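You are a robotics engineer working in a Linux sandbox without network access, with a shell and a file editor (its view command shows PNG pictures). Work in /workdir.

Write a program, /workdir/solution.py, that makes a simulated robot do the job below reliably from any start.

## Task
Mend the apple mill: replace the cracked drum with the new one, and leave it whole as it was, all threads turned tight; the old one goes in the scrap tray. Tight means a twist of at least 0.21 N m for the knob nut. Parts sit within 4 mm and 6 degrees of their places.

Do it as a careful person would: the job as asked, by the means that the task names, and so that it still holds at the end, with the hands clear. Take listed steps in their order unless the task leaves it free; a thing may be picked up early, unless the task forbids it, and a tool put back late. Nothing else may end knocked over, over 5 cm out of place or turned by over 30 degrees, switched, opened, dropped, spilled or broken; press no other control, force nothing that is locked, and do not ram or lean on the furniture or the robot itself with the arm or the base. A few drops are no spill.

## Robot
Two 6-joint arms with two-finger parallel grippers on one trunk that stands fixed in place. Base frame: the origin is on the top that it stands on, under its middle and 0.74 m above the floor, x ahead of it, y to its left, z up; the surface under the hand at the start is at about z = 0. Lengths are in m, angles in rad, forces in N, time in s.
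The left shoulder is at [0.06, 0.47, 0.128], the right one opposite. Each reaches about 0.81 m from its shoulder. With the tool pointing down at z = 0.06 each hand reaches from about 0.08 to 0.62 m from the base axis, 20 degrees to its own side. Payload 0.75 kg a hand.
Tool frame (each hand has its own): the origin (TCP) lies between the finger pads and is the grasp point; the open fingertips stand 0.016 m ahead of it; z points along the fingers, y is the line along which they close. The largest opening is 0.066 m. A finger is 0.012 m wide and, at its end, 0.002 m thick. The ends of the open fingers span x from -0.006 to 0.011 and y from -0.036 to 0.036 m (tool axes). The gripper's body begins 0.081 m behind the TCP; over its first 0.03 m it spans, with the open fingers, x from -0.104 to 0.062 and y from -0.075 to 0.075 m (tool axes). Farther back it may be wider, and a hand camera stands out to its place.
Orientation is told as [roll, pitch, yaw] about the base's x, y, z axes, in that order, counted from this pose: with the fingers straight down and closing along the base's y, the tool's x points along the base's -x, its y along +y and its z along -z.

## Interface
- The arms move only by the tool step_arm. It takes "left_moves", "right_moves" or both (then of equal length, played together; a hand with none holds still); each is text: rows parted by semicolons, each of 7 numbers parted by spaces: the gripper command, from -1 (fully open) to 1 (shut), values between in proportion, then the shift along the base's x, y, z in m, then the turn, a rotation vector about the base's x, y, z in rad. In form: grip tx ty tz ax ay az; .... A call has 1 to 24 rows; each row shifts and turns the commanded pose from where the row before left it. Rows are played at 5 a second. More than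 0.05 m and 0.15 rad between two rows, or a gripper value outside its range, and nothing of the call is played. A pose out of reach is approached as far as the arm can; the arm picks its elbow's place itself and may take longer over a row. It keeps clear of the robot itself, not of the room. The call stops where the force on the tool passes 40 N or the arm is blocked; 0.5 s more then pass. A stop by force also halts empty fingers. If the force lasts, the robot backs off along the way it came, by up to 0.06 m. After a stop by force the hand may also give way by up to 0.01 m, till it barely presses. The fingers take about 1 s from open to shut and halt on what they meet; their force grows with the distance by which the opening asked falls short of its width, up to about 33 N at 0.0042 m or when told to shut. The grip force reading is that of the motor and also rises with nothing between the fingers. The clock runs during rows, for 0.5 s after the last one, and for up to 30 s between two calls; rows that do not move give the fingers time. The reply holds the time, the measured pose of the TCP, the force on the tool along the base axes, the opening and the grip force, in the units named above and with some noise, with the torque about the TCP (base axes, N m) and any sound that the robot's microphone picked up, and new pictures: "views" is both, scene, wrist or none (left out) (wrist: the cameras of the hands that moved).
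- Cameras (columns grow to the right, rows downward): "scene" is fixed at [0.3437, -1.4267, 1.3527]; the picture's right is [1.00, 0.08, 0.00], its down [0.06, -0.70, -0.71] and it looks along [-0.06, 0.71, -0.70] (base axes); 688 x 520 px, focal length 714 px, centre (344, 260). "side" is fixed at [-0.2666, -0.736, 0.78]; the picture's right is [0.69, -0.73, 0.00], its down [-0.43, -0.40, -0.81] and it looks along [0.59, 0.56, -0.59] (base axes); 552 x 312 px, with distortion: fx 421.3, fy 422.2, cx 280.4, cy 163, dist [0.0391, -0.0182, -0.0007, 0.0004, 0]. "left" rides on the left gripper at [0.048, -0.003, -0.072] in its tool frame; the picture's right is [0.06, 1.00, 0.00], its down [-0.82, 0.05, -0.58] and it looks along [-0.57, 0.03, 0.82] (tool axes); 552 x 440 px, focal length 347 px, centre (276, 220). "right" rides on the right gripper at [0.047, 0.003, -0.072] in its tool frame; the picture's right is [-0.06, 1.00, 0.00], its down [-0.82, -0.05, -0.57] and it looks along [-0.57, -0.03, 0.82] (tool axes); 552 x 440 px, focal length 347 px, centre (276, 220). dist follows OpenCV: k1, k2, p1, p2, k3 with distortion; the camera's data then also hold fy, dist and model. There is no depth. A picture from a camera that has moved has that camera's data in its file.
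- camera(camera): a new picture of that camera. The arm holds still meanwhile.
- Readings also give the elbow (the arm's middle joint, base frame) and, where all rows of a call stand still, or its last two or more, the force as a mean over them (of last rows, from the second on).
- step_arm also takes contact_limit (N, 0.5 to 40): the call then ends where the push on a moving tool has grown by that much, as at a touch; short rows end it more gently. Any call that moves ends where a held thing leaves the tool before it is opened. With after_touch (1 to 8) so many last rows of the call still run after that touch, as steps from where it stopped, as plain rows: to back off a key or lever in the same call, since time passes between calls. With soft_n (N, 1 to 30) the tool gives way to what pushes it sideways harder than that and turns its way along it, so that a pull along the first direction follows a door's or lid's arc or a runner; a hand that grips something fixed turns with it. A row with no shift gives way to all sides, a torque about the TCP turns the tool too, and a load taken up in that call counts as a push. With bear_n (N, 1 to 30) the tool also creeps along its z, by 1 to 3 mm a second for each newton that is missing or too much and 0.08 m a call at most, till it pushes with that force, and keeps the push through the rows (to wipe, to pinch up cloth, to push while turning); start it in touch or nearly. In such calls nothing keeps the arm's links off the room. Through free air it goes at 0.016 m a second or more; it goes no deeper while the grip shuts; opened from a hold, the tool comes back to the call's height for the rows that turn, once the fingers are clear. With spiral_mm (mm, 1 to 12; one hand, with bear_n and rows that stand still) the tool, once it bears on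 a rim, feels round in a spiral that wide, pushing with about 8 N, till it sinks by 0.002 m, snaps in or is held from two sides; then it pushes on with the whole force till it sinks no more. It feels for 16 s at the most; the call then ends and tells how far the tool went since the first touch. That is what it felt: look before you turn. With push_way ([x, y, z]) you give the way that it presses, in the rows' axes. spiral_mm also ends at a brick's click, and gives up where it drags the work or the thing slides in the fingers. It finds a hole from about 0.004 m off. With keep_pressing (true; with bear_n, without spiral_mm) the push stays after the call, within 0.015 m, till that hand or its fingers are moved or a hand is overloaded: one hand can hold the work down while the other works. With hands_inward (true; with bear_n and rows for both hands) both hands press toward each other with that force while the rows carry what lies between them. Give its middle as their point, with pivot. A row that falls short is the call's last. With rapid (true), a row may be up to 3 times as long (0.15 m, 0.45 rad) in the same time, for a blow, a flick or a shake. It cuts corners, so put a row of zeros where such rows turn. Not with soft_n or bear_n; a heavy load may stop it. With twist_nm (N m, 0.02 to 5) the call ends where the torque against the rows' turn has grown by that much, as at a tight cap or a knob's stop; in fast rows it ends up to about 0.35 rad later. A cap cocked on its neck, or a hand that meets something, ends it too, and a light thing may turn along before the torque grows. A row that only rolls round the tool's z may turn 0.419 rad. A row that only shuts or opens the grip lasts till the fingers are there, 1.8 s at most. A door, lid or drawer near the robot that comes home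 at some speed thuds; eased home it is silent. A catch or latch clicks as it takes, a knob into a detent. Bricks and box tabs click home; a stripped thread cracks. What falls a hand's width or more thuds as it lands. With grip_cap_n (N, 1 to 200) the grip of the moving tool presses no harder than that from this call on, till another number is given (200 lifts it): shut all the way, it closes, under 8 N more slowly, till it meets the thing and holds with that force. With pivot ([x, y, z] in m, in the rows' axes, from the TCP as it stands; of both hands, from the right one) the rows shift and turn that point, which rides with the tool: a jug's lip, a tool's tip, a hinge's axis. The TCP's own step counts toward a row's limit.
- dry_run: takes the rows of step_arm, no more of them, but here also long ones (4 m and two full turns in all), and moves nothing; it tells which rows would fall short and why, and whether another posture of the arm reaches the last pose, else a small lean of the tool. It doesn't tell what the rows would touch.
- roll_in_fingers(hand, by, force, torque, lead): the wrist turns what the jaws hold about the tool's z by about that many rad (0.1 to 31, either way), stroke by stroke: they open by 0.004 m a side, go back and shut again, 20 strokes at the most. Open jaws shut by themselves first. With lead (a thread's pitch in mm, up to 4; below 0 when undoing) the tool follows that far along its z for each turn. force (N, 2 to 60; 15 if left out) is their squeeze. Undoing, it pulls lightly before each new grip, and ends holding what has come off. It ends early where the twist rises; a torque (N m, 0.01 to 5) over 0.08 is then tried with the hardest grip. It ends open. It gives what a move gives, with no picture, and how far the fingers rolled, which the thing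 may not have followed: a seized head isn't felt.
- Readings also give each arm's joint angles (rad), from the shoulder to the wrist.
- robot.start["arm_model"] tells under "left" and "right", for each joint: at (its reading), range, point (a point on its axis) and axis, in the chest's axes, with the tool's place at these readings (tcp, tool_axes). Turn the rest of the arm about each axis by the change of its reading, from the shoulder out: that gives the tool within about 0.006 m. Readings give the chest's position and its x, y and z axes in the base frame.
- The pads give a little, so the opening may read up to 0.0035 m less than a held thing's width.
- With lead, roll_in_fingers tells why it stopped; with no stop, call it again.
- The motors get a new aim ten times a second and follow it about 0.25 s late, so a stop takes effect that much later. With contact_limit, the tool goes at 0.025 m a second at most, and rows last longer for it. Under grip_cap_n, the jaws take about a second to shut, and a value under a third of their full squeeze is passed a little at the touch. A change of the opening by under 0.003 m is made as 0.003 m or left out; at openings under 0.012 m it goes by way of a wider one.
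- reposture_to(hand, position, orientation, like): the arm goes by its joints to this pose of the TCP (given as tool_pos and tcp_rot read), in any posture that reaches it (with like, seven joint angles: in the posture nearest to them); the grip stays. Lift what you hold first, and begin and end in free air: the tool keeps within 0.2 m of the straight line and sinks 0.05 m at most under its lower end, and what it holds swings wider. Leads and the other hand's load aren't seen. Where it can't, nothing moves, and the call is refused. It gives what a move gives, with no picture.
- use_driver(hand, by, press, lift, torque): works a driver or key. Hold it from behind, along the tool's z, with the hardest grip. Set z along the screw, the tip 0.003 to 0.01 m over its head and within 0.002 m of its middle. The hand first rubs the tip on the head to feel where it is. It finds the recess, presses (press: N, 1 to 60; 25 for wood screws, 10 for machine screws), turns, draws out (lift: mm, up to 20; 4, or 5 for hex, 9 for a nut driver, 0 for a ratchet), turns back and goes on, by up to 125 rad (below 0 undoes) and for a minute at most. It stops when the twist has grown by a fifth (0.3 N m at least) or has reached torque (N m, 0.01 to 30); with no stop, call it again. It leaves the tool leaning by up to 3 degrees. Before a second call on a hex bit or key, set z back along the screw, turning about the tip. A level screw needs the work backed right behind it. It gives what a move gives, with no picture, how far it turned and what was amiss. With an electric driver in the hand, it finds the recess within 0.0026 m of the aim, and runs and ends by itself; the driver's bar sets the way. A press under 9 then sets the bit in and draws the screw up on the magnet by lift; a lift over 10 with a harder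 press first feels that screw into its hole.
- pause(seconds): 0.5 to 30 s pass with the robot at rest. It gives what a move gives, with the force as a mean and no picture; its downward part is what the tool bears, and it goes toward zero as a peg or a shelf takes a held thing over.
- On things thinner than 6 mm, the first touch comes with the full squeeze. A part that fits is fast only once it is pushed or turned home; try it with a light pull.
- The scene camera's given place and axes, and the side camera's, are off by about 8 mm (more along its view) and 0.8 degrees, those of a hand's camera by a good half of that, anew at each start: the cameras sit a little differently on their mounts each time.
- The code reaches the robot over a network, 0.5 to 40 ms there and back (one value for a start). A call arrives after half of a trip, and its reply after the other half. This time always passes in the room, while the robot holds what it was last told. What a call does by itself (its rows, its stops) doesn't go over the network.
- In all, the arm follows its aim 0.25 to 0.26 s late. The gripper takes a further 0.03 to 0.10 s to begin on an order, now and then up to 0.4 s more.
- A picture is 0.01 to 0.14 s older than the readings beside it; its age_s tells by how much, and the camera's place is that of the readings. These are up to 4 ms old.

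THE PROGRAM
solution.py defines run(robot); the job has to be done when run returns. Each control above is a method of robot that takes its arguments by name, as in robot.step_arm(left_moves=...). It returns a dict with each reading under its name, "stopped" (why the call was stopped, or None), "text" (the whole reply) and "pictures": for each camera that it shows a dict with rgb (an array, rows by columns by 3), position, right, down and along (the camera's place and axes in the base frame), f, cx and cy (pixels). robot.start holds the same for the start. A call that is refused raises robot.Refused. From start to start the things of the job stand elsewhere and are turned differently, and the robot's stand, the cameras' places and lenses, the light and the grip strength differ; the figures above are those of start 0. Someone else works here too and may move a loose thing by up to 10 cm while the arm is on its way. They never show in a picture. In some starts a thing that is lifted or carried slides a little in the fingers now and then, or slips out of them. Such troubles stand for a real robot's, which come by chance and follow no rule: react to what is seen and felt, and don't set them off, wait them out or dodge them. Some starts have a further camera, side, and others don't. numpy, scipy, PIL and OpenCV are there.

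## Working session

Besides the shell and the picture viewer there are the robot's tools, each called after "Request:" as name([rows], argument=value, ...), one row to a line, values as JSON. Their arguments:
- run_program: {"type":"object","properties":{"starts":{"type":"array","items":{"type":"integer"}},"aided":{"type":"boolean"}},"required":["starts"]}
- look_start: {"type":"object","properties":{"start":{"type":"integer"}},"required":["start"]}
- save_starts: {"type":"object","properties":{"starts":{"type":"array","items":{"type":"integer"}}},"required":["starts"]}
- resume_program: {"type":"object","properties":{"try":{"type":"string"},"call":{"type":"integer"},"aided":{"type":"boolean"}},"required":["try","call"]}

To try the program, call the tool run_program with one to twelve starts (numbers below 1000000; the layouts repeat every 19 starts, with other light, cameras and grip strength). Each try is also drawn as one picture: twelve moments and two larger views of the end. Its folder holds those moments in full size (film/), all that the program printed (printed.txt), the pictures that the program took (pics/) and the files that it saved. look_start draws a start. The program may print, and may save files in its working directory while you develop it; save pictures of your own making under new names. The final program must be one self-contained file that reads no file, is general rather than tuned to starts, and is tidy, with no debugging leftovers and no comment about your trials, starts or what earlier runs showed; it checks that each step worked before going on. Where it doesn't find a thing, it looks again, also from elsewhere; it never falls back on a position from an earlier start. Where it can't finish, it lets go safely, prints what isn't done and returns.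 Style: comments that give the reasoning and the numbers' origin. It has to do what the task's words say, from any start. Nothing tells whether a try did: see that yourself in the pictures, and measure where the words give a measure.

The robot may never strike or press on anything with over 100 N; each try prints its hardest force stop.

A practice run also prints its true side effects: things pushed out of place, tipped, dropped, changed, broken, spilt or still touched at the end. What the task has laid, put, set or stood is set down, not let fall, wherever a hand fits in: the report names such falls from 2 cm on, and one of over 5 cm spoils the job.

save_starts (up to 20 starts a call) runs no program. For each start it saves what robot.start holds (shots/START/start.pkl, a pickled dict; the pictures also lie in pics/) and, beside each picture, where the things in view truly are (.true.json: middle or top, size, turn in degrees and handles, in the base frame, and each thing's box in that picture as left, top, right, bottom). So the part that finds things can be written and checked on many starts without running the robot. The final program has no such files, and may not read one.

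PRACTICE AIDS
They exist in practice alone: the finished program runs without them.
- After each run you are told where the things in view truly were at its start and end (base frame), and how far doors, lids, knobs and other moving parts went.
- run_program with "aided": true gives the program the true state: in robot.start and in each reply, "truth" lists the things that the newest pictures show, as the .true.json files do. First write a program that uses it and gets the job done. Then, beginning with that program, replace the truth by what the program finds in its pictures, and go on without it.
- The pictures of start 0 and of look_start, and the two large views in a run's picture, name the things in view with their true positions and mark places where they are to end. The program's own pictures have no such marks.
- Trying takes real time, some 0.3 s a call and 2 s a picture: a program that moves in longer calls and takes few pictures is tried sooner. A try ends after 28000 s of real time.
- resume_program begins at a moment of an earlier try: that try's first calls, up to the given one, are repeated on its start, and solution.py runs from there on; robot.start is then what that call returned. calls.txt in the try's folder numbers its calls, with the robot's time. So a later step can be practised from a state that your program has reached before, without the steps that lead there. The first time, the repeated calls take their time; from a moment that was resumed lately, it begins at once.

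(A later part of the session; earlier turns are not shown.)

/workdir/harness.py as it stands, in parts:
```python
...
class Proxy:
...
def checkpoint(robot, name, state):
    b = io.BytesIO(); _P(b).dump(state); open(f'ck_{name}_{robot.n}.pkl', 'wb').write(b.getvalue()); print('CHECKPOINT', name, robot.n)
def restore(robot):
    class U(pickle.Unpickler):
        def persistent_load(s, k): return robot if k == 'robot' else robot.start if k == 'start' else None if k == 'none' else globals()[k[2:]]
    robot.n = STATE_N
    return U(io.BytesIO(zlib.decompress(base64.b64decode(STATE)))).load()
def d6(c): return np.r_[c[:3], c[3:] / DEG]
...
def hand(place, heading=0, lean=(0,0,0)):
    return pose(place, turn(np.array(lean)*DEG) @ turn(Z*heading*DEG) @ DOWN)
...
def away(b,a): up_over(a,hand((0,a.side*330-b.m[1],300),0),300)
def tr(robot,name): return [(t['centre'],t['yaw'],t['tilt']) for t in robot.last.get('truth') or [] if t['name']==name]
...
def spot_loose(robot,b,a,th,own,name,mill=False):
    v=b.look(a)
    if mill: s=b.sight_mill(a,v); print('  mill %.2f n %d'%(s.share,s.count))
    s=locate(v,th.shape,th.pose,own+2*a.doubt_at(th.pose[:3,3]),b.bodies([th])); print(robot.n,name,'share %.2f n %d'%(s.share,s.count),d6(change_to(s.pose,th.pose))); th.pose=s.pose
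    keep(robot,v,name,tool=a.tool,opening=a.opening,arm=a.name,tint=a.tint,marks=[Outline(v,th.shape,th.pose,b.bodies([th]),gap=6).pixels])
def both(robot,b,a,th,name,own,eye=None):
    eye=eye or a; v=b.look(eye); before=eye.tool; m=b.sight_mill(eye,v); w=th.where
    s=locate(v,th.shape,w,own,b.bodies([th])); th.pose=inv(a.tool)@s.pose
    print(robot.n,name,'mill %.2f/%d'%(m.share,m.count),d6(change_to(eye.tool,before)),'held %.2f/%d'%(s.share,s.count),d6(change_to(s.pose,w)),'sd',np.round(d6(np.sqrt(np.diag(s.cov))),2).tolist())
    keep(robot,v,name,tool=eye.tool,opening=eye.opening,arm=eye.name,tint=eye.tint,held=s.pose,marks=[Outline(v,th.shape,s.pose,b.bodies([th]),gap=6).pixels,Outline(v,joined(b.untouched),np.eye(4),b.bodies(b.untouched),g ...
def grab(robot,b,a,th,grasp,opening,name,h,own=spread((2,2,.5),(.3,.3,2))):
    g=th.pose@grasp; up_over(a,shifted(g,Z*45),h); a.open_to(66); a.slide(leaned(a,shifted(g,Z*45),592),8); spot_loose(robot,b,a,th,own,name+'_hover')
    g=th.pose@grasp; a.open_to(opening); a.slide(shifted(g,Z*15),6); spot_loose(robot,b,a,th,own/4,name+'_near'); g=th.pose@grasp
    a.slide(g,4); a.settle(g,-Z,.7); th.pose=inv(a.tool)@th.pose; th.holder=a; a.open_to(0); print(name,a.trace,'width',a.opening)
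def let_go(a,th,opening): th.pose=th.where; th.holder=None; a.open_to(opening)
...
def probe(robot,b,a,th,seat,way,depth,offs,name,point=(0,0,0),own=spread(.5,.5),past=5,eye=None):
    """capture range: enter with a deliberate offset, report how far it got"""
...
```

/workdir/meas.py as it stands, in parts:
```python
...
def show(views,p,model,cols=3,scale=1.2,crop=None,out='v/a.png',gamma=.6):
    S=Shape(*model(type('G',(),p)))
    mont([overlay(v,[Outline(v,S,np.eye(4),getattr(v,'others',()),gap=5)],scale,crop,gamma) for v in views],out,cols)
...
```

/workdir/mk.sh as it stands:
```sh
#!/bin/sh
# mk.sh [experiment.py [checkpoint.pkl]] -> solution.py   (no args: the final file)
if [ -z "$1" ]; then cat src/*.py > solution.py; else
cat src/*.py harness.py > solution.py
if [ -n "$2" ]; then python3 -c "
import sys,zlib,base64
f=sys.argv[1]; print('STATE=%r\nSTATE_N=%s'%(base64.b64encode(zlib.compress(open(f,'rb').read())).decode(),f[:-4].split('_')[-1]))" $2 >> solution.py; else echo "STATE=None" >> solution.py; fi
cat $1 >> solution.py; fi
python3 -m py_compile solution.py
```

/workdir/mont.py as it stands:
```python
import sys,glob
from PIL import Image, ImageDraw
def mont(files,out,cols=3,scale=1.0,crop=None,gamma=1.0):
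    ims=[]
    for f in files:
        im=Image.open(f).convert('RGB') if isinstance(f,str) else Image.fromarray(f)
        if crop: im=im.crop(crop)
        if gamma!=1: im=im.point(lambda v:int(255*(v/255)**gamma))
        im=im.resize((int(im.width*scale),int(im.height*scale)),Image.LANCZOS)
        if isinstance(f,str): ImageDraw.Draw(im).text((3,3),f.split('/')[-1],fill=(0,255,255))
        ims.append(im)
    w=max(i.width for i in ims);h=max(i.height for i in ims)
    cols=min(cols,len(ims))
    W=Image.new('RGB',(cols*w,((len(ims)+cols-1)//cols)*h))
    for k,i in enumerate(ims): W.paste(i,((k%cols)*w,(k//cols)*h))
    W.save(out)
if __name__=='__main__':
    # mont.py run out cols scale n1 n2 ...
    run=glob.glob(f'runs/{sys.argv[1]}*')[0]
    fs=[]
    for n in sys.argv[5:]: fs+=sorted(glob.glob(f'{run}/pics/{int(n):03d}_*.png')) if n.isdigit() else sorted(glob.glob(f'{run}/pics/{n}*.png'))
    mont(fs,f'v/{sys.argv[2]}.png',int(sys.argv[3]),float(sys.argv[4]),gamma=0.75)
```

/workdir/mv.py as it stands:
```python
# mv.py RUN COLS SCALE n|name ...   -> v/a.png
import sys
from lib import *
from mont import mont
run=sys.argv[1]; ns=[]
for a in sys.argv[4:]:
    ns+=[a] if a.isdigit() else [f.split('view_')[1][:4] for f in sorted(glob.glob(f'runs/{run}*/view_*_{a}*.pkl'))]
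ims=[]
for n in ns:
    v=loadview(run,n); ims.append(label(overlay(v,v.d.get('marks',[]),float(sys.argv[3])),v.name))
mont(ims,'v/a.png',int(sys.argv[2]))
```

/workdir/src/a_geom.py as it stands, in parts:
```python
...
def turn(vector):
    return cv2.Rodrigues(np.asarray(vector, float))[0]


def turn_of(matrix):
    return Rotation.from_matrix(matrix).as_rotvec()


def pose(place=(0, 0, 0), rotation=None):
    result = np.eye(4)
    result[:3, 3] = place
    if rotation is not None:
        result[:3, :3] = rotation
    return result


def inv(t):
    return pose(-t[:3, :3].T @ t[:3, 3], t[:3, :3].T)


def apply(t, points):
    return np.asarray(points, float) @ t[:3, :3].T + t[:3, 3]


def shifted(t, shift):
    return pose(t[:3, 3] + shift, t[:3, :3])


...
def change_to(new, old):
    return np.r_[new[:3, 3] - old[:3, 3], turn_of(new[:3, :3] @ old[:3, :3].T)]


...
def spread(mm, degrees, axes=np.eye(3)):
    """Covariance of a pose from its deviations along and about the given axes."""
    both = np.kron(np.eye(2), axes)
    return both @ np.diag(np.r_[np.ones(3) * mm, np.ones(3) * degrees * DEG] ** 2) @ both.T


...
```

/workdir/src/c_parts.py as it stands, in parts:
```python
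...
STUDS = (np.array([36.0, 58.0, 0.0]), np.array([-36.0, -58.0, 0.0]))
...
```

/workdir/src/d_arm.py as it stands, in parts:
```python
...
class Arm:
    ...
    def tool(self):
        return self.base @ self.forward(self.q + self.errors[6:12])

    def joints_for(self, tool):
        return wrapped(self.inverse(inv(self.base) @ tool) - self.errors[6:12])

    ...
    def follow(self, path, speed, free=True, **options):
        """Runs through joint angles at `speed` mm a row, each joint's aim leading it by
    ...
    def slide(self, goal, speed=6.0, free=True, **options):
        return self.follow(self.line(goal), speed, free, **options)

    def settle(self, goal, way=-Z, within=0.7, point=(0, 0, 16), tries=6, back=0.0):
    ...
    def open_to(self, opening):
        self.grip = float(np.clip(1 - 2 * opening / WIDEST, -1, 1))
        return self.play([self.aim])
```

```bash
cd /workdir; cut -c1-210 runs/027_start8/printed.txt | head -24;  python3 mv.py 027 3 1 wheel_face wheel_hover wheel_at wheel_eye $(ls runs/027*/view*wheel_in* | head -2 | sed 's/.*view_//;s/_.*//')
```

```text
  mill 0.76 n 404
643 shaft share 0.66 n 104 [-0.   0.4 -0.1 -0.1  0.3  0.2]
[ -0.    2.4  -0.1  -0.1 -33.7   0.3]
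648 wheel_face share 0.74 n 314 [-0.7  0.8  0.8  0.3  0.1  0.2]
653 wheel_hover share 0.78 n 124 [-1.   0.   1.3  0.2 -0.2  0. ]
655 wheel_at share 0.69 n 136 [ 0.1  0.1  0.2 -0.1 -0.6 -0. ]
['0.4/1.0/0.3'] 11.700000000000001
660 wheel mill 0.82/128 [-0.1 -0.5 -0.  -0.1 -0.1 -0. ] held 0.70/110 [-0.5 -0.   0.8 -0.1 -1.3  0.3] sd [0.3, 0.12, 0.22, 0.14, 0.31, 0.12]
own [ -1.8 -44.    1.    0.2  -1.6   0.4] [([0.255, -0.206, 0.09], 1.0, 90)]
663 wheel_eye mill 0.73/208 [-0.6 -0.2  0.1  0.2  0.  -0.1] held 0.69/165 [ 1.3 -1.1 -2.9  0.4  2.3 -0.2] sd [0.1, 0.56, 0.43, 0.44, 0.36, 0.44]
eye [ -0.5 -45.1  -1.8   0.6   0.8   0.2]
664 wheel mill 0.85/128 [ 0.1 -0.   0.2 -0.   0.1  0.1] held 0.40/64 [-0.   0.6  0.5 -0.7 -0.7 -0.2] sd [0.21, 0.12, 0.23, 0.15, 0.31, 0.13]
own [ -0.6 -45.3  -2.9  -0.4   0.2   0.1]
CHECKPOINT wheelheld 664
672 wheel mill 0.71/155 [ 0.7  0.  -0.  -0.   0.1 -0.1] held 0.59/93 [-0.   0.2  0.9  0.2 -0.5  0.2] sd [0.22, 0.11, 0.21, 0.13, 0.29, 0.12]
674 wheel_in mill 0.67/170 [ 0.5  0.4 -0.5 -0.  -0.1  0. ] held 0.75/115 [-0.7  0.2  1.1  0.2 -0.7  0.1] sd [0.34, 0.13, 0.22, 0.15, 0.33, 0.12]
PROBE [0. 0. 0.] before [  0.3 -24.5   1.4   0.1  -0.3   0.1] arm [  0.6 -16.9  -0.1] seen [  0.3 -16.2   0.7   0.3  -1.    0.1] in by 5.2 [-1.8 -6.9 -3.6] None
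[([0.255, -0.075, 0.09], -90.0, 33)] [([0.255, -0.188, 0.09], 1.0, 90)]
678 wheel mill 0.70/147 [-0.2 -0.5  0.2  0.1 -0.   0.1] held 0.74/111 [-0.1  0.1  0.   0.1 -0.1  0.1] sd [0.21, 0.12, 0.17, 0.14, 0.27, 0.12]
680 wheel_in mill 0.73/181 [-0.   0.3 -0.5 -0.  -0.1  0. ] held 0.75/116 [-0.3  0.   0.1 -0.  -0.2 -0. ] sd [0.32, 0.13, 0.22, 0.15, 0.33, 0.13]
PROBE [1. 0. 0.] before [  0.7 -24.3   0.4   0.3  -0.2   0.2] arm [  0.8 -19.    0.2] seen [  0.7 -18.6  -0.1  -0.4  -0.2  -0.2] in by 2.8 [-4.1 -9.6 -0.2] None
[([0.255, -0.075, 0.09], -90.0, 34)] [([0.255, -0.191, 0.09], -1.0, 90)]
687 wheel mill 0.73/152 [-0.2 -0.3  0.8  0.1  0.3 -0. ] held 0.73/111 [-0.1 -0.   0.  -0.1  0.1  0. ] sd [0.21, 0.12, 0.17, 0.14, 0.26, 0.12]
689 wheel_in mill 0.70/169 [-0.2 -0.1  0.1  0.1  0.1  0. ] held 0.73/116 [-0.2 -0.3 -0.  -0.4  0.1 -0.1] sd [0.32, 0.13, 0.23, 0.15, 0.32, 0.12]
```

View /workdir/v/a.png

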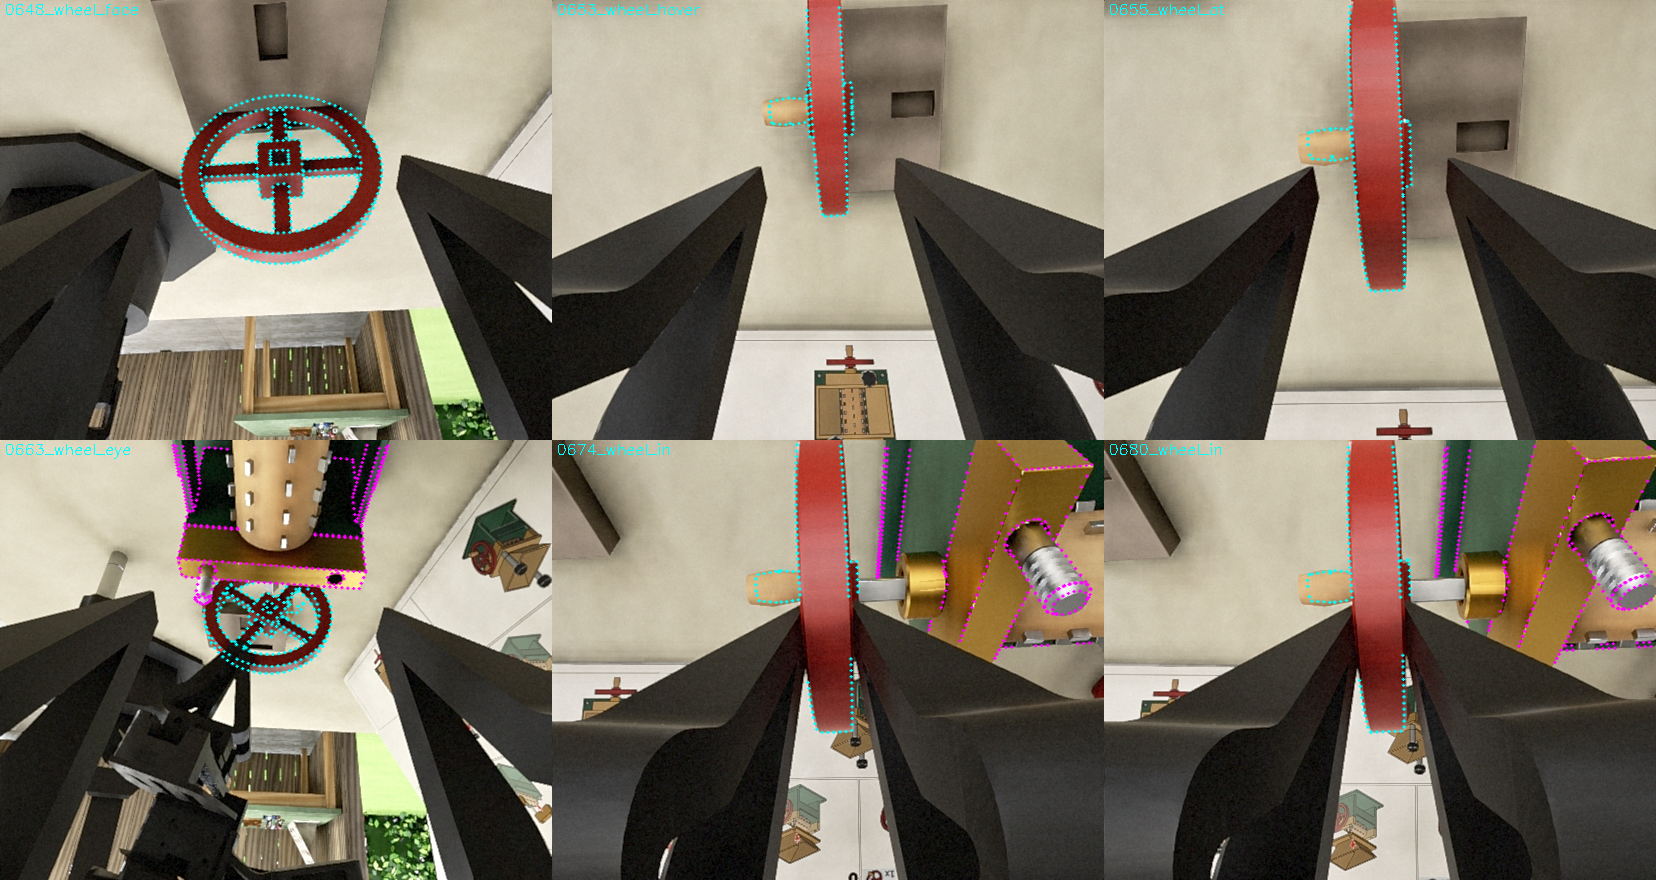

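```bash
cd /workdir
cat > exp9.py <<'EOF'
def run(robot):
    robot=Proxy(robot); b=restore(robot); L,R=b.arms; a=R; th=b.wheel; seat=b.seat
    away(b,L)
    for k in range(2): both(robot,b,a,th,'wheel',spread(2,2))
    g=shifted(seat,-Y*24.4)@inv(th.pose); a.slide(g,3); a.settle(g,Y,.3,apply(th.pose,(0,0,0)),back=4); both(robot,b,a,th,'wheel',spread(.5,.5))
    g=shifted(seat,-Y*24.4)@inv(th.pose); a.settle(g,Y,.3,apply(th.pose,(0,0,0)),back=4)
    for d in (16,8,0,-2):
        st=a.slide(shifted(seat,-Y*d)@inv(th.pose),2,free=False); both(robot,b,a,th,'wheel_on',spread(1,1)); print(d,d6(change_to(th.where,seat)),a.force,st,tr(robot,'new drum'),tr(robot,'handwheel'))
    w0=pose((0,seat[1,3],90),seat[:3,:3]); roll=turn_of(seat[:3,:3])[1]
    a.follow([a.joints_for(pose(w0[:3,3],turn(Y*roll*(1-s)))@inv(th.pose)) for s in np.linspace(0,1,12)],3,free=False); print(a.force,a.torque)
    both(robot,b,a,th,'wheel_rolled',spread(1,1)); print(d6(change_to(th.where,pose((0,-91.2,90)))),tr(robot,'new drum'),tr(robot,'handwheel'))
    let_go(a,th,30); a.slide(shifted(a.tool,-a.tool[:3,2]*45),6); a.open_to(66); spot_loose(robot,b,a,th,spread(1,(1,3,1)),'wheel_done',True); print(d6(change_to(th.where,pose((0,-91.2,90)))),tr(robot,'handwheel'),tr(robot,'new drum'),tr(robot,'spacer ring'))
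    away(b,a); checkpoint(robot,'wheelon',b)
    a=L; th=b.hopper; th.pose=pose((1,407,0)); grab(robot,b,a,th,hand((0,42.85,48)),26,'hop',200)
    a.slide(shifted(a.tool,Z*170),10); seat=pose(Z*118); g=shifted(seat,Z*40)@inv(th.pose); a.slide(g,15); both(robot,b,a,th,'hop',spread(1,1))
    checkpoint(robot,'hopheld',b)
    for off in [(0,0,0),(1,0,0),(1.6,0,0),(0,1.6,0),(-2.4,0,0),(0,0,0)]:
        probe(robot,b,a,th,seat,-Z,22.2,[off],'hop',own=spread(.3,.3)); print(tr(robot,'wooden hopper'))
EOF
./mk.sh exp9.py runs/027_start8/ck_wheelheld_664.pkl
```

```text
(no output)
```

Request:
resume_program(try="027_start8", call=664, aided=true)

```text
start 8: the program ran to its end; ended at 1409 s after 93 calls; force stops 0; side effects: mill hopper is still touched; picture: runs/028_start8/film.png
truly, at the start (base frame, m): new drum middle [0.064, 0.144, 0.024], turned -124.0 degrees; spacer ring middle [0.255, -0.133, 0.089], turned 90.0 degrees; handwheel middle [0.255, -0.164, 0.09], turned 90.0 degrees; bearing cap middle [0.255, -0.002, 0.104], turned -90.0 degrees; bearing cap middle [0.255, -0.118, 0.104], turned -90.0 degrees; wooden hopper middle [0.255, -0.06, 0.146], turned -90.0 degrees; knob nut middle [0.291, -0.002, 0.166], turned -90.0 degrees; knob nut middle [0.219, -0.118, 0.166], turned -90.0 degrees; cracked drum middle [0.255, -0.077, 0.09], turned -90.0 degrees; scrap tray inside top [0.43, 0.2, 0.004], turned -90.0 degrees; drum stand middle [0.27, 0.19, 0.018], turned -90.0 degrees; leaflet middle [0.495, -0.257, 0.133], turned -95.0 degrees; scrap tray middle [0.43, 0.2, 0.013], turned -90.0 degrees; slotted block middle [0.23, -0.322, 0.009], turned -90.0 degrees
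truly, at the end (base frame, m): new drum middle [0.255, -0.074, 0.09], turned -90.0 degrees; spacer ring middle [0.255, -0.132, 0.089], turned 0.0 degrees; handwheel middle [0.287, -0.276, 0.016], turned 108.0 degrees; bearing cap middle [0.255, -0.001, 0.104], turned -90.0 degrees; bearing cap middle [0.255, -0.118, 0.104], turned -90.0 degrees; wooden hopper middle [0.255, -0.06, 0.173], turned -90.0 degrees; knob nut middle [0.385, 0.05, 0.04], turned 134.0 degrees; knob nut middle [0.103, -0.23, 0.04], turned -4.0 degrees; cracked drum middle [0.428, 0.2, 0.027], turned -90.0 degrees; scrap tray inside top [0.43, 0.2, 0.004], turned -90.0 degrees; drum stand middle [0.27, 0.19, 0.018], turned -90.0 degrees; slotted block middle [0.231, -0.332, 0.009], turned -95.0 degrees; leaflet middle [0.495, -0.257, 0.133], turned -95.0 degrees; scrap tray middle [0.43, 0.2, 0.013], turned -90.0 degrees
6  1.2 28.3  0.  -0.2  0. ] arm [-0.5 -0.1 17.1] seen [-0.5  0.  16.9  0.1 -0.  -0. ] in by 5.3 [  6.  -16.    3.4] None
[([0.255, -0.06, 0.171], -90.0, 1)]
722 hop mill 0.67/57 [-0.  -0.2  0.2  0.  -0.   0.1] held 0.88/291 [-0.1 -0.1  0.2 -0.1  0.1  0. ] sd [0.06, 0.05, 0.11, 0.05, 0.14, 0.04]
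724 hop_in mill 0.67/53 [ 0.1  0.1  0.  -0.   0.   0. ] held 0.88/285 [ 0.3  0.3 -0.7  0.3 -0.5  0. ] sd [0.06, 0.05, 0.12, 0.05, 0.17, 0.04]
PROBE [1. 0. 0.] before [-0.1  0.1 26.  -0.   0.1 -0.3] arm [ 0.4 -0.7 16.8] seen [ 0.8 -0.3 16.2  0.2 -0.5  0.2] in by 6.0 [  7.  -17.9   3.4] None
[([0.256, -0.061, 0.172], -90.0, 1)]
731 hop mill 0.67/58 [-0.2 -0.1 -0.1  0.   0.1 -0. ] held 0.82/269 [-0.2 -0.3  0.5 -0.3  0.2 -0. ] sd [0.06, 0.05, 0.11, 0.05, 0.15, 0.04]
733 hop_in mill 0.69/54 [ 0.1 -0.   0.1  0.  -0.1 -0. ] held 0.88/285 [ 0.3  0.5 -0.9  0.5 -0.6  0. ] sd [0.07, 0.05, 0.12, 0.05, 0.17, 0.04]
PROBE [1.6 0.  0. ] before [ 1.4 -0.5 25.3 -0.3  0.2  0.2] arm [ 0.6 -0.3 18.1] seen [ 1.1  0.2 17.4  0.4 -0.7 -0.1] in by 4.8 [  7.6 -16.6   3.6] None
[([0.256, -0.06, 0.174], -90.0, 1)]
739 hop mill 0.68/55 [ 0.  -0.   0.   0.   0.1  0.1] held 0.84/277 [-0.3 -0.4  0.8 -0.5  0.4 -0. ] sd [0.06, 0.05, 0.11, 0.05, 0.15, 0.04]
741 hop_in mill 0.64/45 [ 0.   0.1 -0.2 -0.  -0.1 -0. ] held 0.89/293 [-0.1  0.   0.4  0.   0.5 -0. ] sd [0.06, 0.05, 0.12, 0.05, 0.17, 0.04]
PROBE [0.  1.6 0. ] before [-0.5  1.2 26.9 -0.4  0.7  0.1] arm [ 0.4  0.9 15.6] seen [ 0.3  1.  16.  -0.   0.5  0. ] in by 6.2 [  7.4 -17.2   2.4] None
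[([0.255, -0.06, 0.171], -90.0, 1)]
746 hop mill 0.63/53 [-0.  -0.   0.1  0.   0.  -0. ] held 0.85/285 [-0.  -0.   0.1 -0.   0.  -0. ] sd [0.06, 0.05, 0.11, 0.05, 0.14, 0.04]
748 hop_in mill 0.65/40 [ 0.1  0.1 -0.2 -0.  -0.  -0. ] held 0.90/295 [ 0.1  0.  -0.1  0.  -0.1  0.1] sd [0.06, 0.05, 0.12, 0.05, 0.17, 0.04]
PROBE [-2.4  0.   0. ] before [-3.5 -0.4 31.5 -0.4  0.2  0. ] arm [-0.8  0.3 14.1] seen [-0.7  0.4 13.9  0.  -0.3  0.2] in by 8.3 [  6.2 -16.5   2.9] None
[([0.255, -0.06, 0.166], -90.0, 0)]
754 hop mill 0.67/56 [-0.2 -0.3  0.2  0.1  0.  -0. ] held 0.87/289 [-0.1 -0.   0.1 -0.   0.  -0. ] sd [0.06, 0.05, 0.11, 0.05, 0.14, 0.04]
756 hop_in mill 0.67/46 [ 0.2  0.2 -0.1 -0.   0.   0. ] held 0.88/289 [ 0.2  0.1 -0.3  0.1 -0.2  0. ] sd [0.06, 0.05, 0.12, 0.05, 0.17, 0.04]
PROBE [0. 0. 0.] before [-0.4 -0.5 25.3 -0.  -0.1 -0.2] arm [-0.8  0.1 17.3] seen [-0.4  0.3 17.1  0.1 -0.3 -0.1] in by 5.1 [  7.4 -17.8   4.2] None
[([0.255, -0.06, 0.173], -90.0, 0)]
```

```bash
cd /workdir; cut -c1-230 runs/028_start8/printed.txt | head -36;  python3 mv.py 028 3 1 wheel_rolled wheel_done hop_hover hop_near $(ls runs/028*/view*hop_in* | head -2 | sed 's/.*view_//;s/_.*//')
```

```text
667 wheel mill 0.85/130 [-0.1 -0.  -0.2  0.  -0.  -0. ] held 0.76/121 [-3.9  0.3  3.6 -0.1 -2.8 -0.1] sd [0.37, 0.11, 0.22, 0.14, 0.35, 0.11]
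668 wheel mill 0.86/129 [ 0.2 -0.1  0.   0.   0.   0. ] held 0.78/123 [-0.4  0.   0.2  0.  -0.3  0. ] sd [0.36, 0.11, 0.22, 0.14, 0.34, 0.11]
672 wheel mill 0.73/156 [ 0.7  0.2 -0.2 -0.1 -0.  -0.1] held 0.72/113 [-0.   0.1  0.1 -0.   0.1  0.1] sd [0.27, 0.11, 0.2, 0.14, 0.28, 0.11]
675 wheel_on mill 0.76/167 [-0.1  0.1 -0.2  0.1  0.1 -0. ] held 0.72/114 [-0.6 -0.8 -0.1 -1.2  0.5 -0. ] sd [0.34, 0.12, 0.23, 0.15, 0.33, 0.11]
16 [  1.1 -21.6  -1.7  -1.8   0.7  -0.3] [ -3.2 -10.1  -1.9] None [([0.255, -0.075, 0.09], -90.0, 34)] [([0.259, -0.184, 0.086], -3.0, 89)]
677 wheel_on mill 0.71/189 [ 0.3 -0.2 -0.3  0.1 -0.1  0.1] held 0.29/45 [ 0.3 -1.3 -0.4 -2.  -0.7  1.6] sd [0.33, 0.14, 0.3, 0.18, 0.38, 0.15]
8 [  5.7 -16.2  -1.3  -2.6  -0.9   0.7] [ -2.1 -10.5   0.4] None [([0.255, -0.075, 0.09], -90.0, 34)] [([0.258, -0.185, 0.089], -27.0, 79)]
679 wheel_on mill 0.66/186 [-0.4 -0.2  0.7  0.1  0.3 -0.1] held 0.25/38 [ 0.5  0.2 -0.4 -1.3 -0.   1.3] sd [0.4, 0.12, 0.31, 0.18, 0.46, 0.15]
0 [  5.5 -12.   -1.8  -2.8   0.2   0.1] [ -5.2 -16.8   2.1] None [([0.255, -0.074, 0.09], -90.0, 34)] [([0.256, -0.185, 0.091], -41.0, 73)]
681 wheel_on mill 0.71/213 [ 0.3  0.1 -0.9  0.  -0.3  0. ] held 0.23/35 [ 0.  -0.   0.  -0.9  0.2  0.6] sd [0.42, 0.13, 0.31, 0.19, 0.5, 0.16]
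-2 [  7.  -10.   -2.   -2.6   0.3  -0.8] [ 0.9 -7.3  1.3] None [([0.255, -0.075, 0.09], -90.0, 34)] [([0.256, -0.185, 0.092], -46.0, 71)]
[ -7.  -14.6  -1.1] [-0.3 -0.2  0.1]
684 wheel_rolled mill 0.73/143 [-0.1  0.3 -0.3 -0.2  0.2  0. ] held 0.25/37 [ 0.2  0.1 -0.3 -0.3  0.2  1.3] sd [0.28, 0.14, 0.53, 0.18, 0.53, 0.18]
[ 3.5 -7.6 -3.4 -1.9  0.6  1. ] [([0.255, -0.074, 0.09], -90.0, 34)] [([0.255, -0.185, 0.093], -123.0, 71)]
  mill 0.77 n 243
688 wheel_done share 0.00 n 0 [-0.   0.   0.   0.1  0.2 -0.1]
[ 3.5 -7.5 -3.4 -1.8  0.8  0.9] [([0.287, -0.276, 0.016], 108.0, 154)] [([0.255, -0.074, 0.09], -90.0, 34)] [([0.255, -0.132, 0.089], 0.0, 90)]
CHECKPOINT wheelon 690
694 hop_hover share 0.72 n 317 [-1.4  0.2  2.4  0.   0.2 -0.4]
697 hop_near share 0.67 n 272 [ 0.1  0.  -0.3  0.1 -0.4  0.1]
hop ['0.6/-0.7/0.3'] width 5.2
703 hop mill 0.60/79 [ 0.2  0.1  0.1  0.2 -0.   0.1] held 0.84/293 [-0.1 -0.2  1.   0.1 -0.3 -0.3] sd [0.07, 0.05, 0.13, 0.05, 0.17, 0.04]
CHECKPOINT hopheld 703
711 hop mill 0.67/63 [-0.   0.1 -0.   0.   0.   0. ] held 0.88/310 [-0.1  0.1 -0.1  0.1  0.  -0. ] sd [0.06, 0.05, 0.11, 0.05, 0.14, 0.04]
713 hop_in mill 0.62/44 [ 0.  -0.   0.  -0.1  0.1 -0. ] held 0.88/288 [ 0.2  0.1 -0.4  0.1 -0.3 -0. ] sd [0.07, 0.05, 0.12, 0.05, 0.17, 0.04]
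PROBE [0. 0. 0.] before [ 1.6  1.2 28.3  0.  -0.2  0. ] arm [-0.5 -0.1 17.1] seen [-0.5  0.  16.9  0.1 -0.  -0. ] in by 5.3 [  6.  -16.    3.4] None
[([0.255, -0.06, 0.171], -90.0, 1)]
722 hop mill 0.67/57 [-0.  -0.2  0.2  0.  -0.   0.1] held 0.88/291 [-0.1 -0.1  0.2 -0.1  0.1  0. ] sd [0.06, 0.05, 0.11, 0.05, 0.14, 0.04]
724 hop_in mill 0.67/53 [ 0.1  0.1  0.  -0.   0.   0. ] held 0.88/285 [ 0.3  0.3 -0.7  0.3 -0.5  0. ] sd [0.06, 0.05, 0.12, 0.05, 0.17, 0.04]
PROBE [1. 0. 0.] before [-0.1  0.1 26.  -0.   0.1 -0.3] arm [ 0.4 -0.7 16.8] seen [ 0.8 -0.3 16.2  0.2 -0.5  0.2] in by 6.0 [  7.  -17.9   3.4] None
[([0.256, -0.061, 0.172], -90.0, 1)]
731 hop mill 0.67/58 [-0.2 -0.1 -0.1  0.   0.1 -0. ] held 0.82/269 [-0.2 -0.3  0.5 -0.3  0.2 -0. ] sd [0.06, 0.05, 0.11, 0.05, 0.15, 0.04]
733 hop_in mill 0.69/54 [ 0.1 -0.   0.1  0.  -0.1 -0. ] held 0.88/285 [ 0.3  0.5 -0.9  0.5 -0.6  0. ] sd [0.07, 0.05, 0.12, 0.05, 0.17, 0.04]
PROBE [1.6 0.  0. ] before [ 1.4 -0.5 25.3 -0.3  0.2  0.2] arm [ 0.6 -0.3 18.1] seen [ 1.1  0.2 17.4  0.4 -0.7 -0.1] in by 4.8 [  7.6 -16.6   3.6] None
[([0.256, -0.06, 0.174], -90.0, 1)]
739 hop mill 0.68/55 [ 0.  -0.   0.   0.   0.1  0.1] held 0.84/277 [-0.3 -0.4  0.8 -0.5  0.4 -0. ] sd [0.06, 0.05, 0.11, 0.05, 0.15, 0.04]
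```

View /workdir/v/a.png

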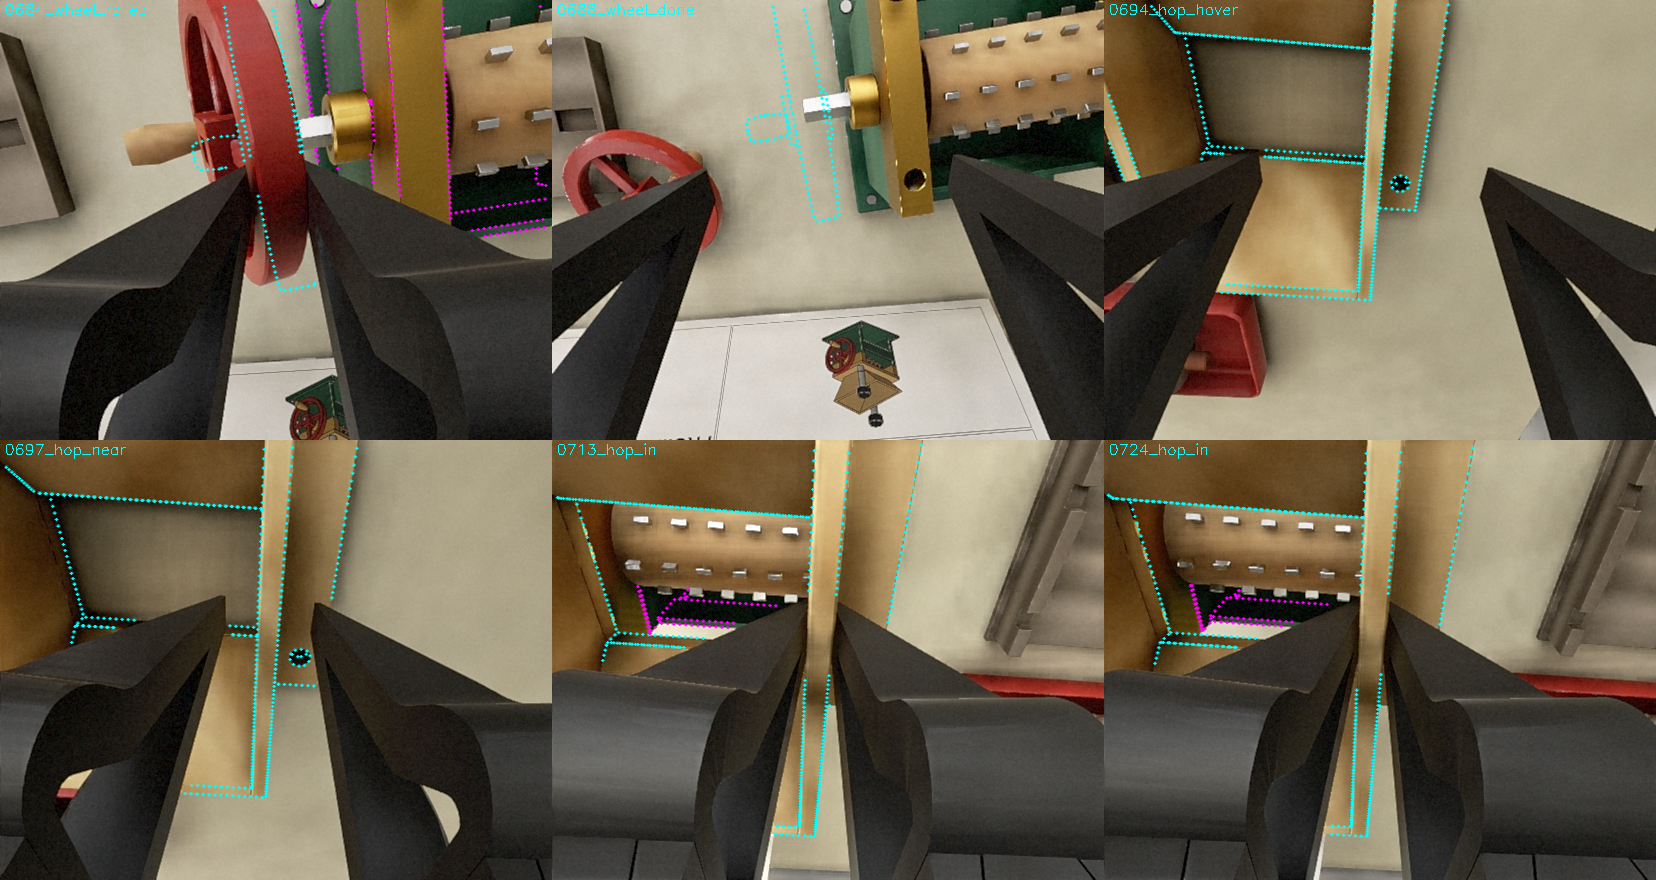

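```bash
cd /workdir
cat > exp10.py <<'EOF'
def run(robot):
    robot=Proxy(robot); b=restore(robot); L,R=b.arms; a=L; th=b.hopper; seat=pose(Z*118); b.things.remove(b.wheel)
    g=shifted(seat,Z*26)@inv(th.pose); a.slide(g,3); a.settle(g,-Z,.5,apply(th.pose,(0,0,0)),back=4)
    for d in (17,8,0,-3):
        st=a.slide(shifted(seat,Z*d)@inv(th.pose),2,free=False); both(robot,b,a,th,'hop_on',spread(1,1)); print(d,d6(change_to(th.where,seat)),a.force,st,tr(robot,'wooden hopper'))
    a.slide(a.tool,2,free=False); let_go(a,th,26); a.slide(shifted(a.tool,Z*40),6); a.open_to(66); spot_loose(robot,b,a,th,spread(1,1),'hop_done',True); print(d6(change_to(th.where,seat)),tr(robot,'wooden hopper'))
    th.pose=seat; b.untouched.append(th); away(b,a)
    a=R; th=b.nuts[1]; th.pose=pose((-152,-170,0)); b.nuts[0].pose=pose((130,110,0))
    grab(robot,b,a,th,hand((0,0,71)),44,'nut',260,own=spread((2,2,.5),(.3,.3,0)))
    a.slide(shifted(a.tool,Z*180),10); seat=pose(STUDS[1]+Z*126); g=shifted(seat,Z*30)@inv(th.pose); a.slide(g,15); both(robot,b,a,th,'nut',spread(2,(2,2,0)))
    checkpoint(robot,'nutheld',b)
    for off in [(0,0,0),(1,0,0),(0,1.6,0),(-2.4,0,0),(0,-3,0),(0,0,0)]:
        probe(robot,b,a,th,seat,-Z,14.2,[off],'nut',own=spread(.4,(.4,.4,0)),past=5); print(tr(robot,'knob nut'))
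EOF
./mk.sh exp10.py runs/028_start8/ck_hopheld_703.pkl
```

```text
(no output)
```

Request:
resume_program(try="028_start8", call=703, aided=true)

```text
start 8: the program ran to its end; ended at 1482 s after 94 calls; force stops 0; side effects: mill nut is still touched; picture: runs/029_start8/film.png
truly, at the start (base frame, m): new drum middle [0.064, 0.144, 0.024], turned -124.0 degrees; spacer ring middle [0.255, -0.133, 0.089], turned 90.0 degrees; handwheel middle [0.255, -0.164, 0.09], turned 90.0 degrees; bearing cap middle [0.255, -0.002, 0.104], turned -90.0 degrees; bearing cap middle [0.255, -0.118, 0.104], turned -90.0 degrees; wooden hopper middle [0.255, -0.06, 0.146], turned -90.0 degrees; knob nut middle [0.291, -0.002, 0.166], turned -90.0 degrees; knob nut middle [0.219, -0.118, 0.166], turned -90.0 degrees; cracked drum middle [0.255, -0.077, 0.09], turned -90.0 degrees; scrap tray inside top [0.43, 0.2, 0.004], turned -90.0 degrees; drum stand middle [0.27, 0.19, 0.018], turned -90.0 degrees; leaflet middle [0.495, -0.257, 0.133], turned -95.0 degrees; scrap tray middle [0.43, 0.2, 0.013], turned -90.0 degrees; slotted block middle [0.23, -0.322, 0.009], turned -90.0 degrees
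truly, at the end (base frame, m): new drum middle [0.255, -0.074, 0.09], turned -90.0 degrees; spacer ring middle [0.255, -0.132, 0.089], turned 0.0 degrees; handwheel middle [0.287, -0.276, 0.016], turned 108.0 degrees; bearing cap middle [0.255, -0.001, 0.104], turned -90.0 degrees; bearing cap middle [0.255, -0.118, 0.104], turned -90.0 degrees; wooden hopper middle [0.255, -0.061, 0.146], turned -90.0 degrees; knob nut middle [0.385, 0.05, 0.04], turned 134.0 degrees; knob nut middle [0.217, -0.119, 0.192], turned -4.0 degrees; cracked drum middle [0.428, 0.2, 0.027], turned -90.0 degrees; scrap tray inside top [0.43, 0.2, 0.004], turned -90.0 degrees; slotted block middle [0.231, -0.332, 0.009], turned -95.0 degrees; drum stand middle [0.27, 0.19, 0.018], turned -90.0 degrees; leaflet middle [0.495, -0.257, 0.133], turned -95.0 degrees; scrap tray middle [0.43, 0.2, 0.013], turned -90.0 degrees
218, -0.119, 0.189], -4.0, 1)]
754 nut mill 0.69/234 [ 0.   0.  -0.1  0.   0.   0. ] held 0.49/55 [ 0.1 -0.  -0.1 -0.   0.   0. ] sd [0.18, 0.12, 0.18, 0.12, 0.13, 0.01]
756 nut_in mill 0.72/244 [ 0.3  0.1  0.  -0.1 -0.   0. ] held 0.49/57 [-0.1  0.   0.4 -0.1 -0.   0. ] sd [0.21, 0.13, 0.2, 0.13, 0.14, 0.01]
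PROBE [1. 0. 0.] before [ 3.  -0.7 17.7 -0.  -0.2 -0.3] arm [0.9 0.5 8.9] seen [0.5 0.6 8.9 0.2 0.  0.1] in by 5.3 [0.3 0.4 2.8] None
[([0.385, 0.05, 0.04], 134.0, 0), ([0.218, -0.118, 0.187], -4.0, 1)]
765 nut mill 0.72/251 [-0.2 -0.  -0.  -0.   0.  -0.1] held 0.50/57 [ 0.  -0.1 -0.2  0.1  0.   0. ] sd [0.18, 0.12, 0.17, 0.12, 0.13, 0.01]
767 nut_in mill 0.77/283 [-0.3 -0.1  0.1  0.  -0.1 -0.1] held 0.49/58 [-0.1 -0.1  0.  -0.1  0.1  0. ] sd [0.21, 0.13, 0.2, 0.13, 0.15, 0.01]
PROBE [0.  1.6 0. ] before [-0.9  1.9 17.8  0.4 -0.   0.2] arm [-2.   2.2 11.9] seen [-2.2  2.  12.1 -0.1  0.1 -0.1] in by 2.1 [-0.4 -1.   9.5] None
[([0.385, 0.05, 0.04], 134.0, 0), ([0.216, -0.117, 0.19], -4.0, 0)]
776 nut mill 0.67/239 [ 0.3  0.  -0.1  0.  -0.   0. ] held 0.49/57 [-0.1  0.1 -0.1  0.2  0.1  0. ] sd [0.18, 0.12, 0.18, 0.12, 0.13, 0.01]
778 nut_in mill 0.74/266 [-0.1 -0.2  0.1 -0.   0.  -0.1] held 0.52/62 [ 0.   0.1 -0.2  0.1  0.1  0. ] sd [0.21, 0.13, 0.2, 0.12, 0.14, 0.01]
PROBE [-2.4  0.   0. ] before [-1.2 -0.1 15.8  0.   0.  -0.2] arm [-1.1  0.3 11.7] seen [-1.2  0.1 11.6  0.3 -0.  -0.3] in by 2.6 [ 1.7  1.6 12.1] None
[([0.385, 0.05, 0.04], 134.0, 0), ([0.216, -0.118, 0.19], -4.0, 1)]
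783 nut mill 0.71/235 [ 0.1  0.1 -0.2  0.   0.   0. ] held 0.48/55 [-0.   0.   0.  -0.1 -0.   0. ] sd [0.18, 0.13, 0.18, 0.12, 0.13, 0.01]
785 nut_in mill 0.71/240 [ 0.3 -0.1  0.2  0.   0.   0. ] held 0.46/53 [-0.   0.  -0.   0.   0.1  0. ] sd [0.22, 0.14, 0.2, 0.13, 0.15, 0.01]
PROBE [ 0. -3.  0.] before [ 0.1 -2.9 17.2  0.1 -0.   0. ] arm [ 0.6 -2.9 11.3] seen [ 0.8 -2.9 11.5  0.2 -0.1  0.1] in by 2.7 [ 1.9  0.6 11.2] None
[([0.385, 0.05, 0.04], 134.0, 0), ([0.218, -0.121, 0.19], -4.0, 1)]
794 nut mill 0.71/241 [-0.2  0.  -0.2 -0.1  0.   0. ] held 0.50/57 [-0.1  0.   0.   0.1  0.1  0. ] sd [0.18, 0.12, 0.18, 0.12, 0.13, 0.01]
796 nut_in mill 0.64/229 [-0.2 -0.   0.1  0.1 -0.  -0.1] held 0.50/58 [-0.3  0.1  0.9  0.2 -0.1 -0. ] sd [0.21, 0.13, 0.2, 0.13, 0.14, 0.01]
PROBE [0. 0. 0.] before [-0.7 -0.4 15.6 -0.1  0.3  0.1] arm [-0.2  0.  11.3] seen [-0.5  0.2 12.4  0.1  0.1 -0.1] in by 1.8 [0.3 0.2 8.5] None
[([0.385, 0.05, 0.04], 134.0, 0), ([0.217, -0.119, 0.192], -4.0, 0)]
```

```bash
cd /workdir; cut -c1-230 runs/029_start8/printed.txt | head -22;  python3 mv.py 029 3 1 hop_done nut_near $(ls runs/029*/view*nut.pkl | head -2 | sed 's/.*view_//;s/_.*//') $(ls runs/029*/view*nut_in* | head -2 | sed 's/.*view_//;s/_.*//')
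```

```text
710 hop_on mill 0.65/45 [ 0.1  0.2 -0.1 -0.1 -0.  -0.1] held 0.89/291 [ 0.   0.1 -0.2  0.2 -0.1 -0.1] sd [0.07, 0.05, 0.12, 0.05, 0.17, 0.04]
17 [ 0.7  0.9 13.8  0.2 -0.   0.1] [  6.  -17.3   2.7] None [([0.256, -0.059, 0.159], -90.0, 0)]
712 hop_on mill 0.66/40 [ 0.  -0.1  0.1 -0.1  0.   0. ] held 0.85/275 [ 0.   0.  -0.1  0.  -0.1  0. ] sd [0.07, 0.05, 0.13, 0.05, 0.17, 0.04]
8 [ 0.7  0.7  9.  -0.1 -0.3  0.1] [  5.6 -13.7   3.4] None [([0.256, -0.06, 0.154], -90.0, 0)]
714 hop_on mill 0.70/40 [ 0.2 -0.  -0.2  0.1 -0.2 -0.1] held 0.85/274 [ 0.9  0.1  0.3  0.1 -1.3  0.1] sd [0.07, 0.05, 0.12, 0.05, 0.18, 0.04]
0 [ 1.1 -0.   8.6 -0.6 -1.9  0.1] [ 0.4 -1.6 16.7] None [([0.255, -0.06, 0.154], -90.0, 2)]
716 hop_on mill 0.68/34 [-0.1  0.1  0.1 -0.1  0.2  0.1] held 0.83/266 [ 1.5 -0.2  0.7 -0.4 -2.5  0. ] sd [0.07, 0.05, 0.12, 0.05, 0.18, 0.04]
-3 [ 1.1 -0.2  8.6 -1.4 -2.9  0.1] [-4.5 10.1 12.2] None [([0.255, -0.06, 0.154], -90.0, 3)]
  mill 0.39 n 24
721 hop_done share 0.74 n 278 [-1.7 -0.6 -6.8  1.2  4.2 -0.3]
[-0.7 -0.8  1.9 -0.2  1.3 -0.1] [([0.255, -0.061, 0.146], -90.0, 0)]
727 nut_hover share 0.50 n 51 [ 0.2  1.2 -1.3 -0.3 -0.4 -0. ]
730 nut_near share 0.46 n 56 [ 0.2  0.1 -0.7  0.1  0.3 -0. ]
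nut ['0.6/0.3/0.2'] width 31.5
735 nut mill 0.69/247 [ 0.7 -0.1  0.4 -0.1  0.1  0.3] held 0.51/58 [ 0.2  0.5  0.7 -0.3  0.4 -0. ] sd [0.21, 0.13, 0.2, 0.13, 0.15, 0.01]
CHECKPOINT nutheld 735
743 nut mill 0.72/240 [-0.4 -0.1  0.1  0.1 -0.  -0.1] held 0.48/55 [ 0.   0.  -0.  -0.1  0.   0. ] sd [0.18, 0.12, 0.18, 0.12, 0.13, 0.01]
745 nut_in mill 0.68/231 [-0.2  0.   0.1  0.  -0.   0. ] held 0.50/58 [-0.1 -0.   0.1  0.  -0.   0. ] sd [0.21, 0.13, 0.19, 0.13, 0.15, 0.01]
PROBE [0. 0. 0.] before [ 0.2 -1.2 15.7 -0.5  0.1  0.1] arm [ 0.8  0.2 10.8] seen [ 0.5  0.2 10.9  0.3 -0.2 -0.1] in by 3.3 [3.1 7.4 3.9] None
[([0.385, 0.05, 0.04], 134.0, 0), ([0.218, -0.119, 0.189], -4.0, 1)]
754 nut mill 0.69/234 [ 0.   0.  -0.1  0.   0.   0. ] held 0.49/55 [ 0.1 -0.  -0.1 -0.   0.   0. ] sd [0.18, 0.12, 0.18, 0.12, 0.13, 0.01]
756 nut_in mill 0.72/244 [ 0.3  0.1  0.  -0.1 -0.   0. ] held 0.49/57 [-0.1  0.   0.4 -0.1 -0.   0. ] sd [0.21, 0.13, 0.2, 0.13, 0.14, 0.01]
```

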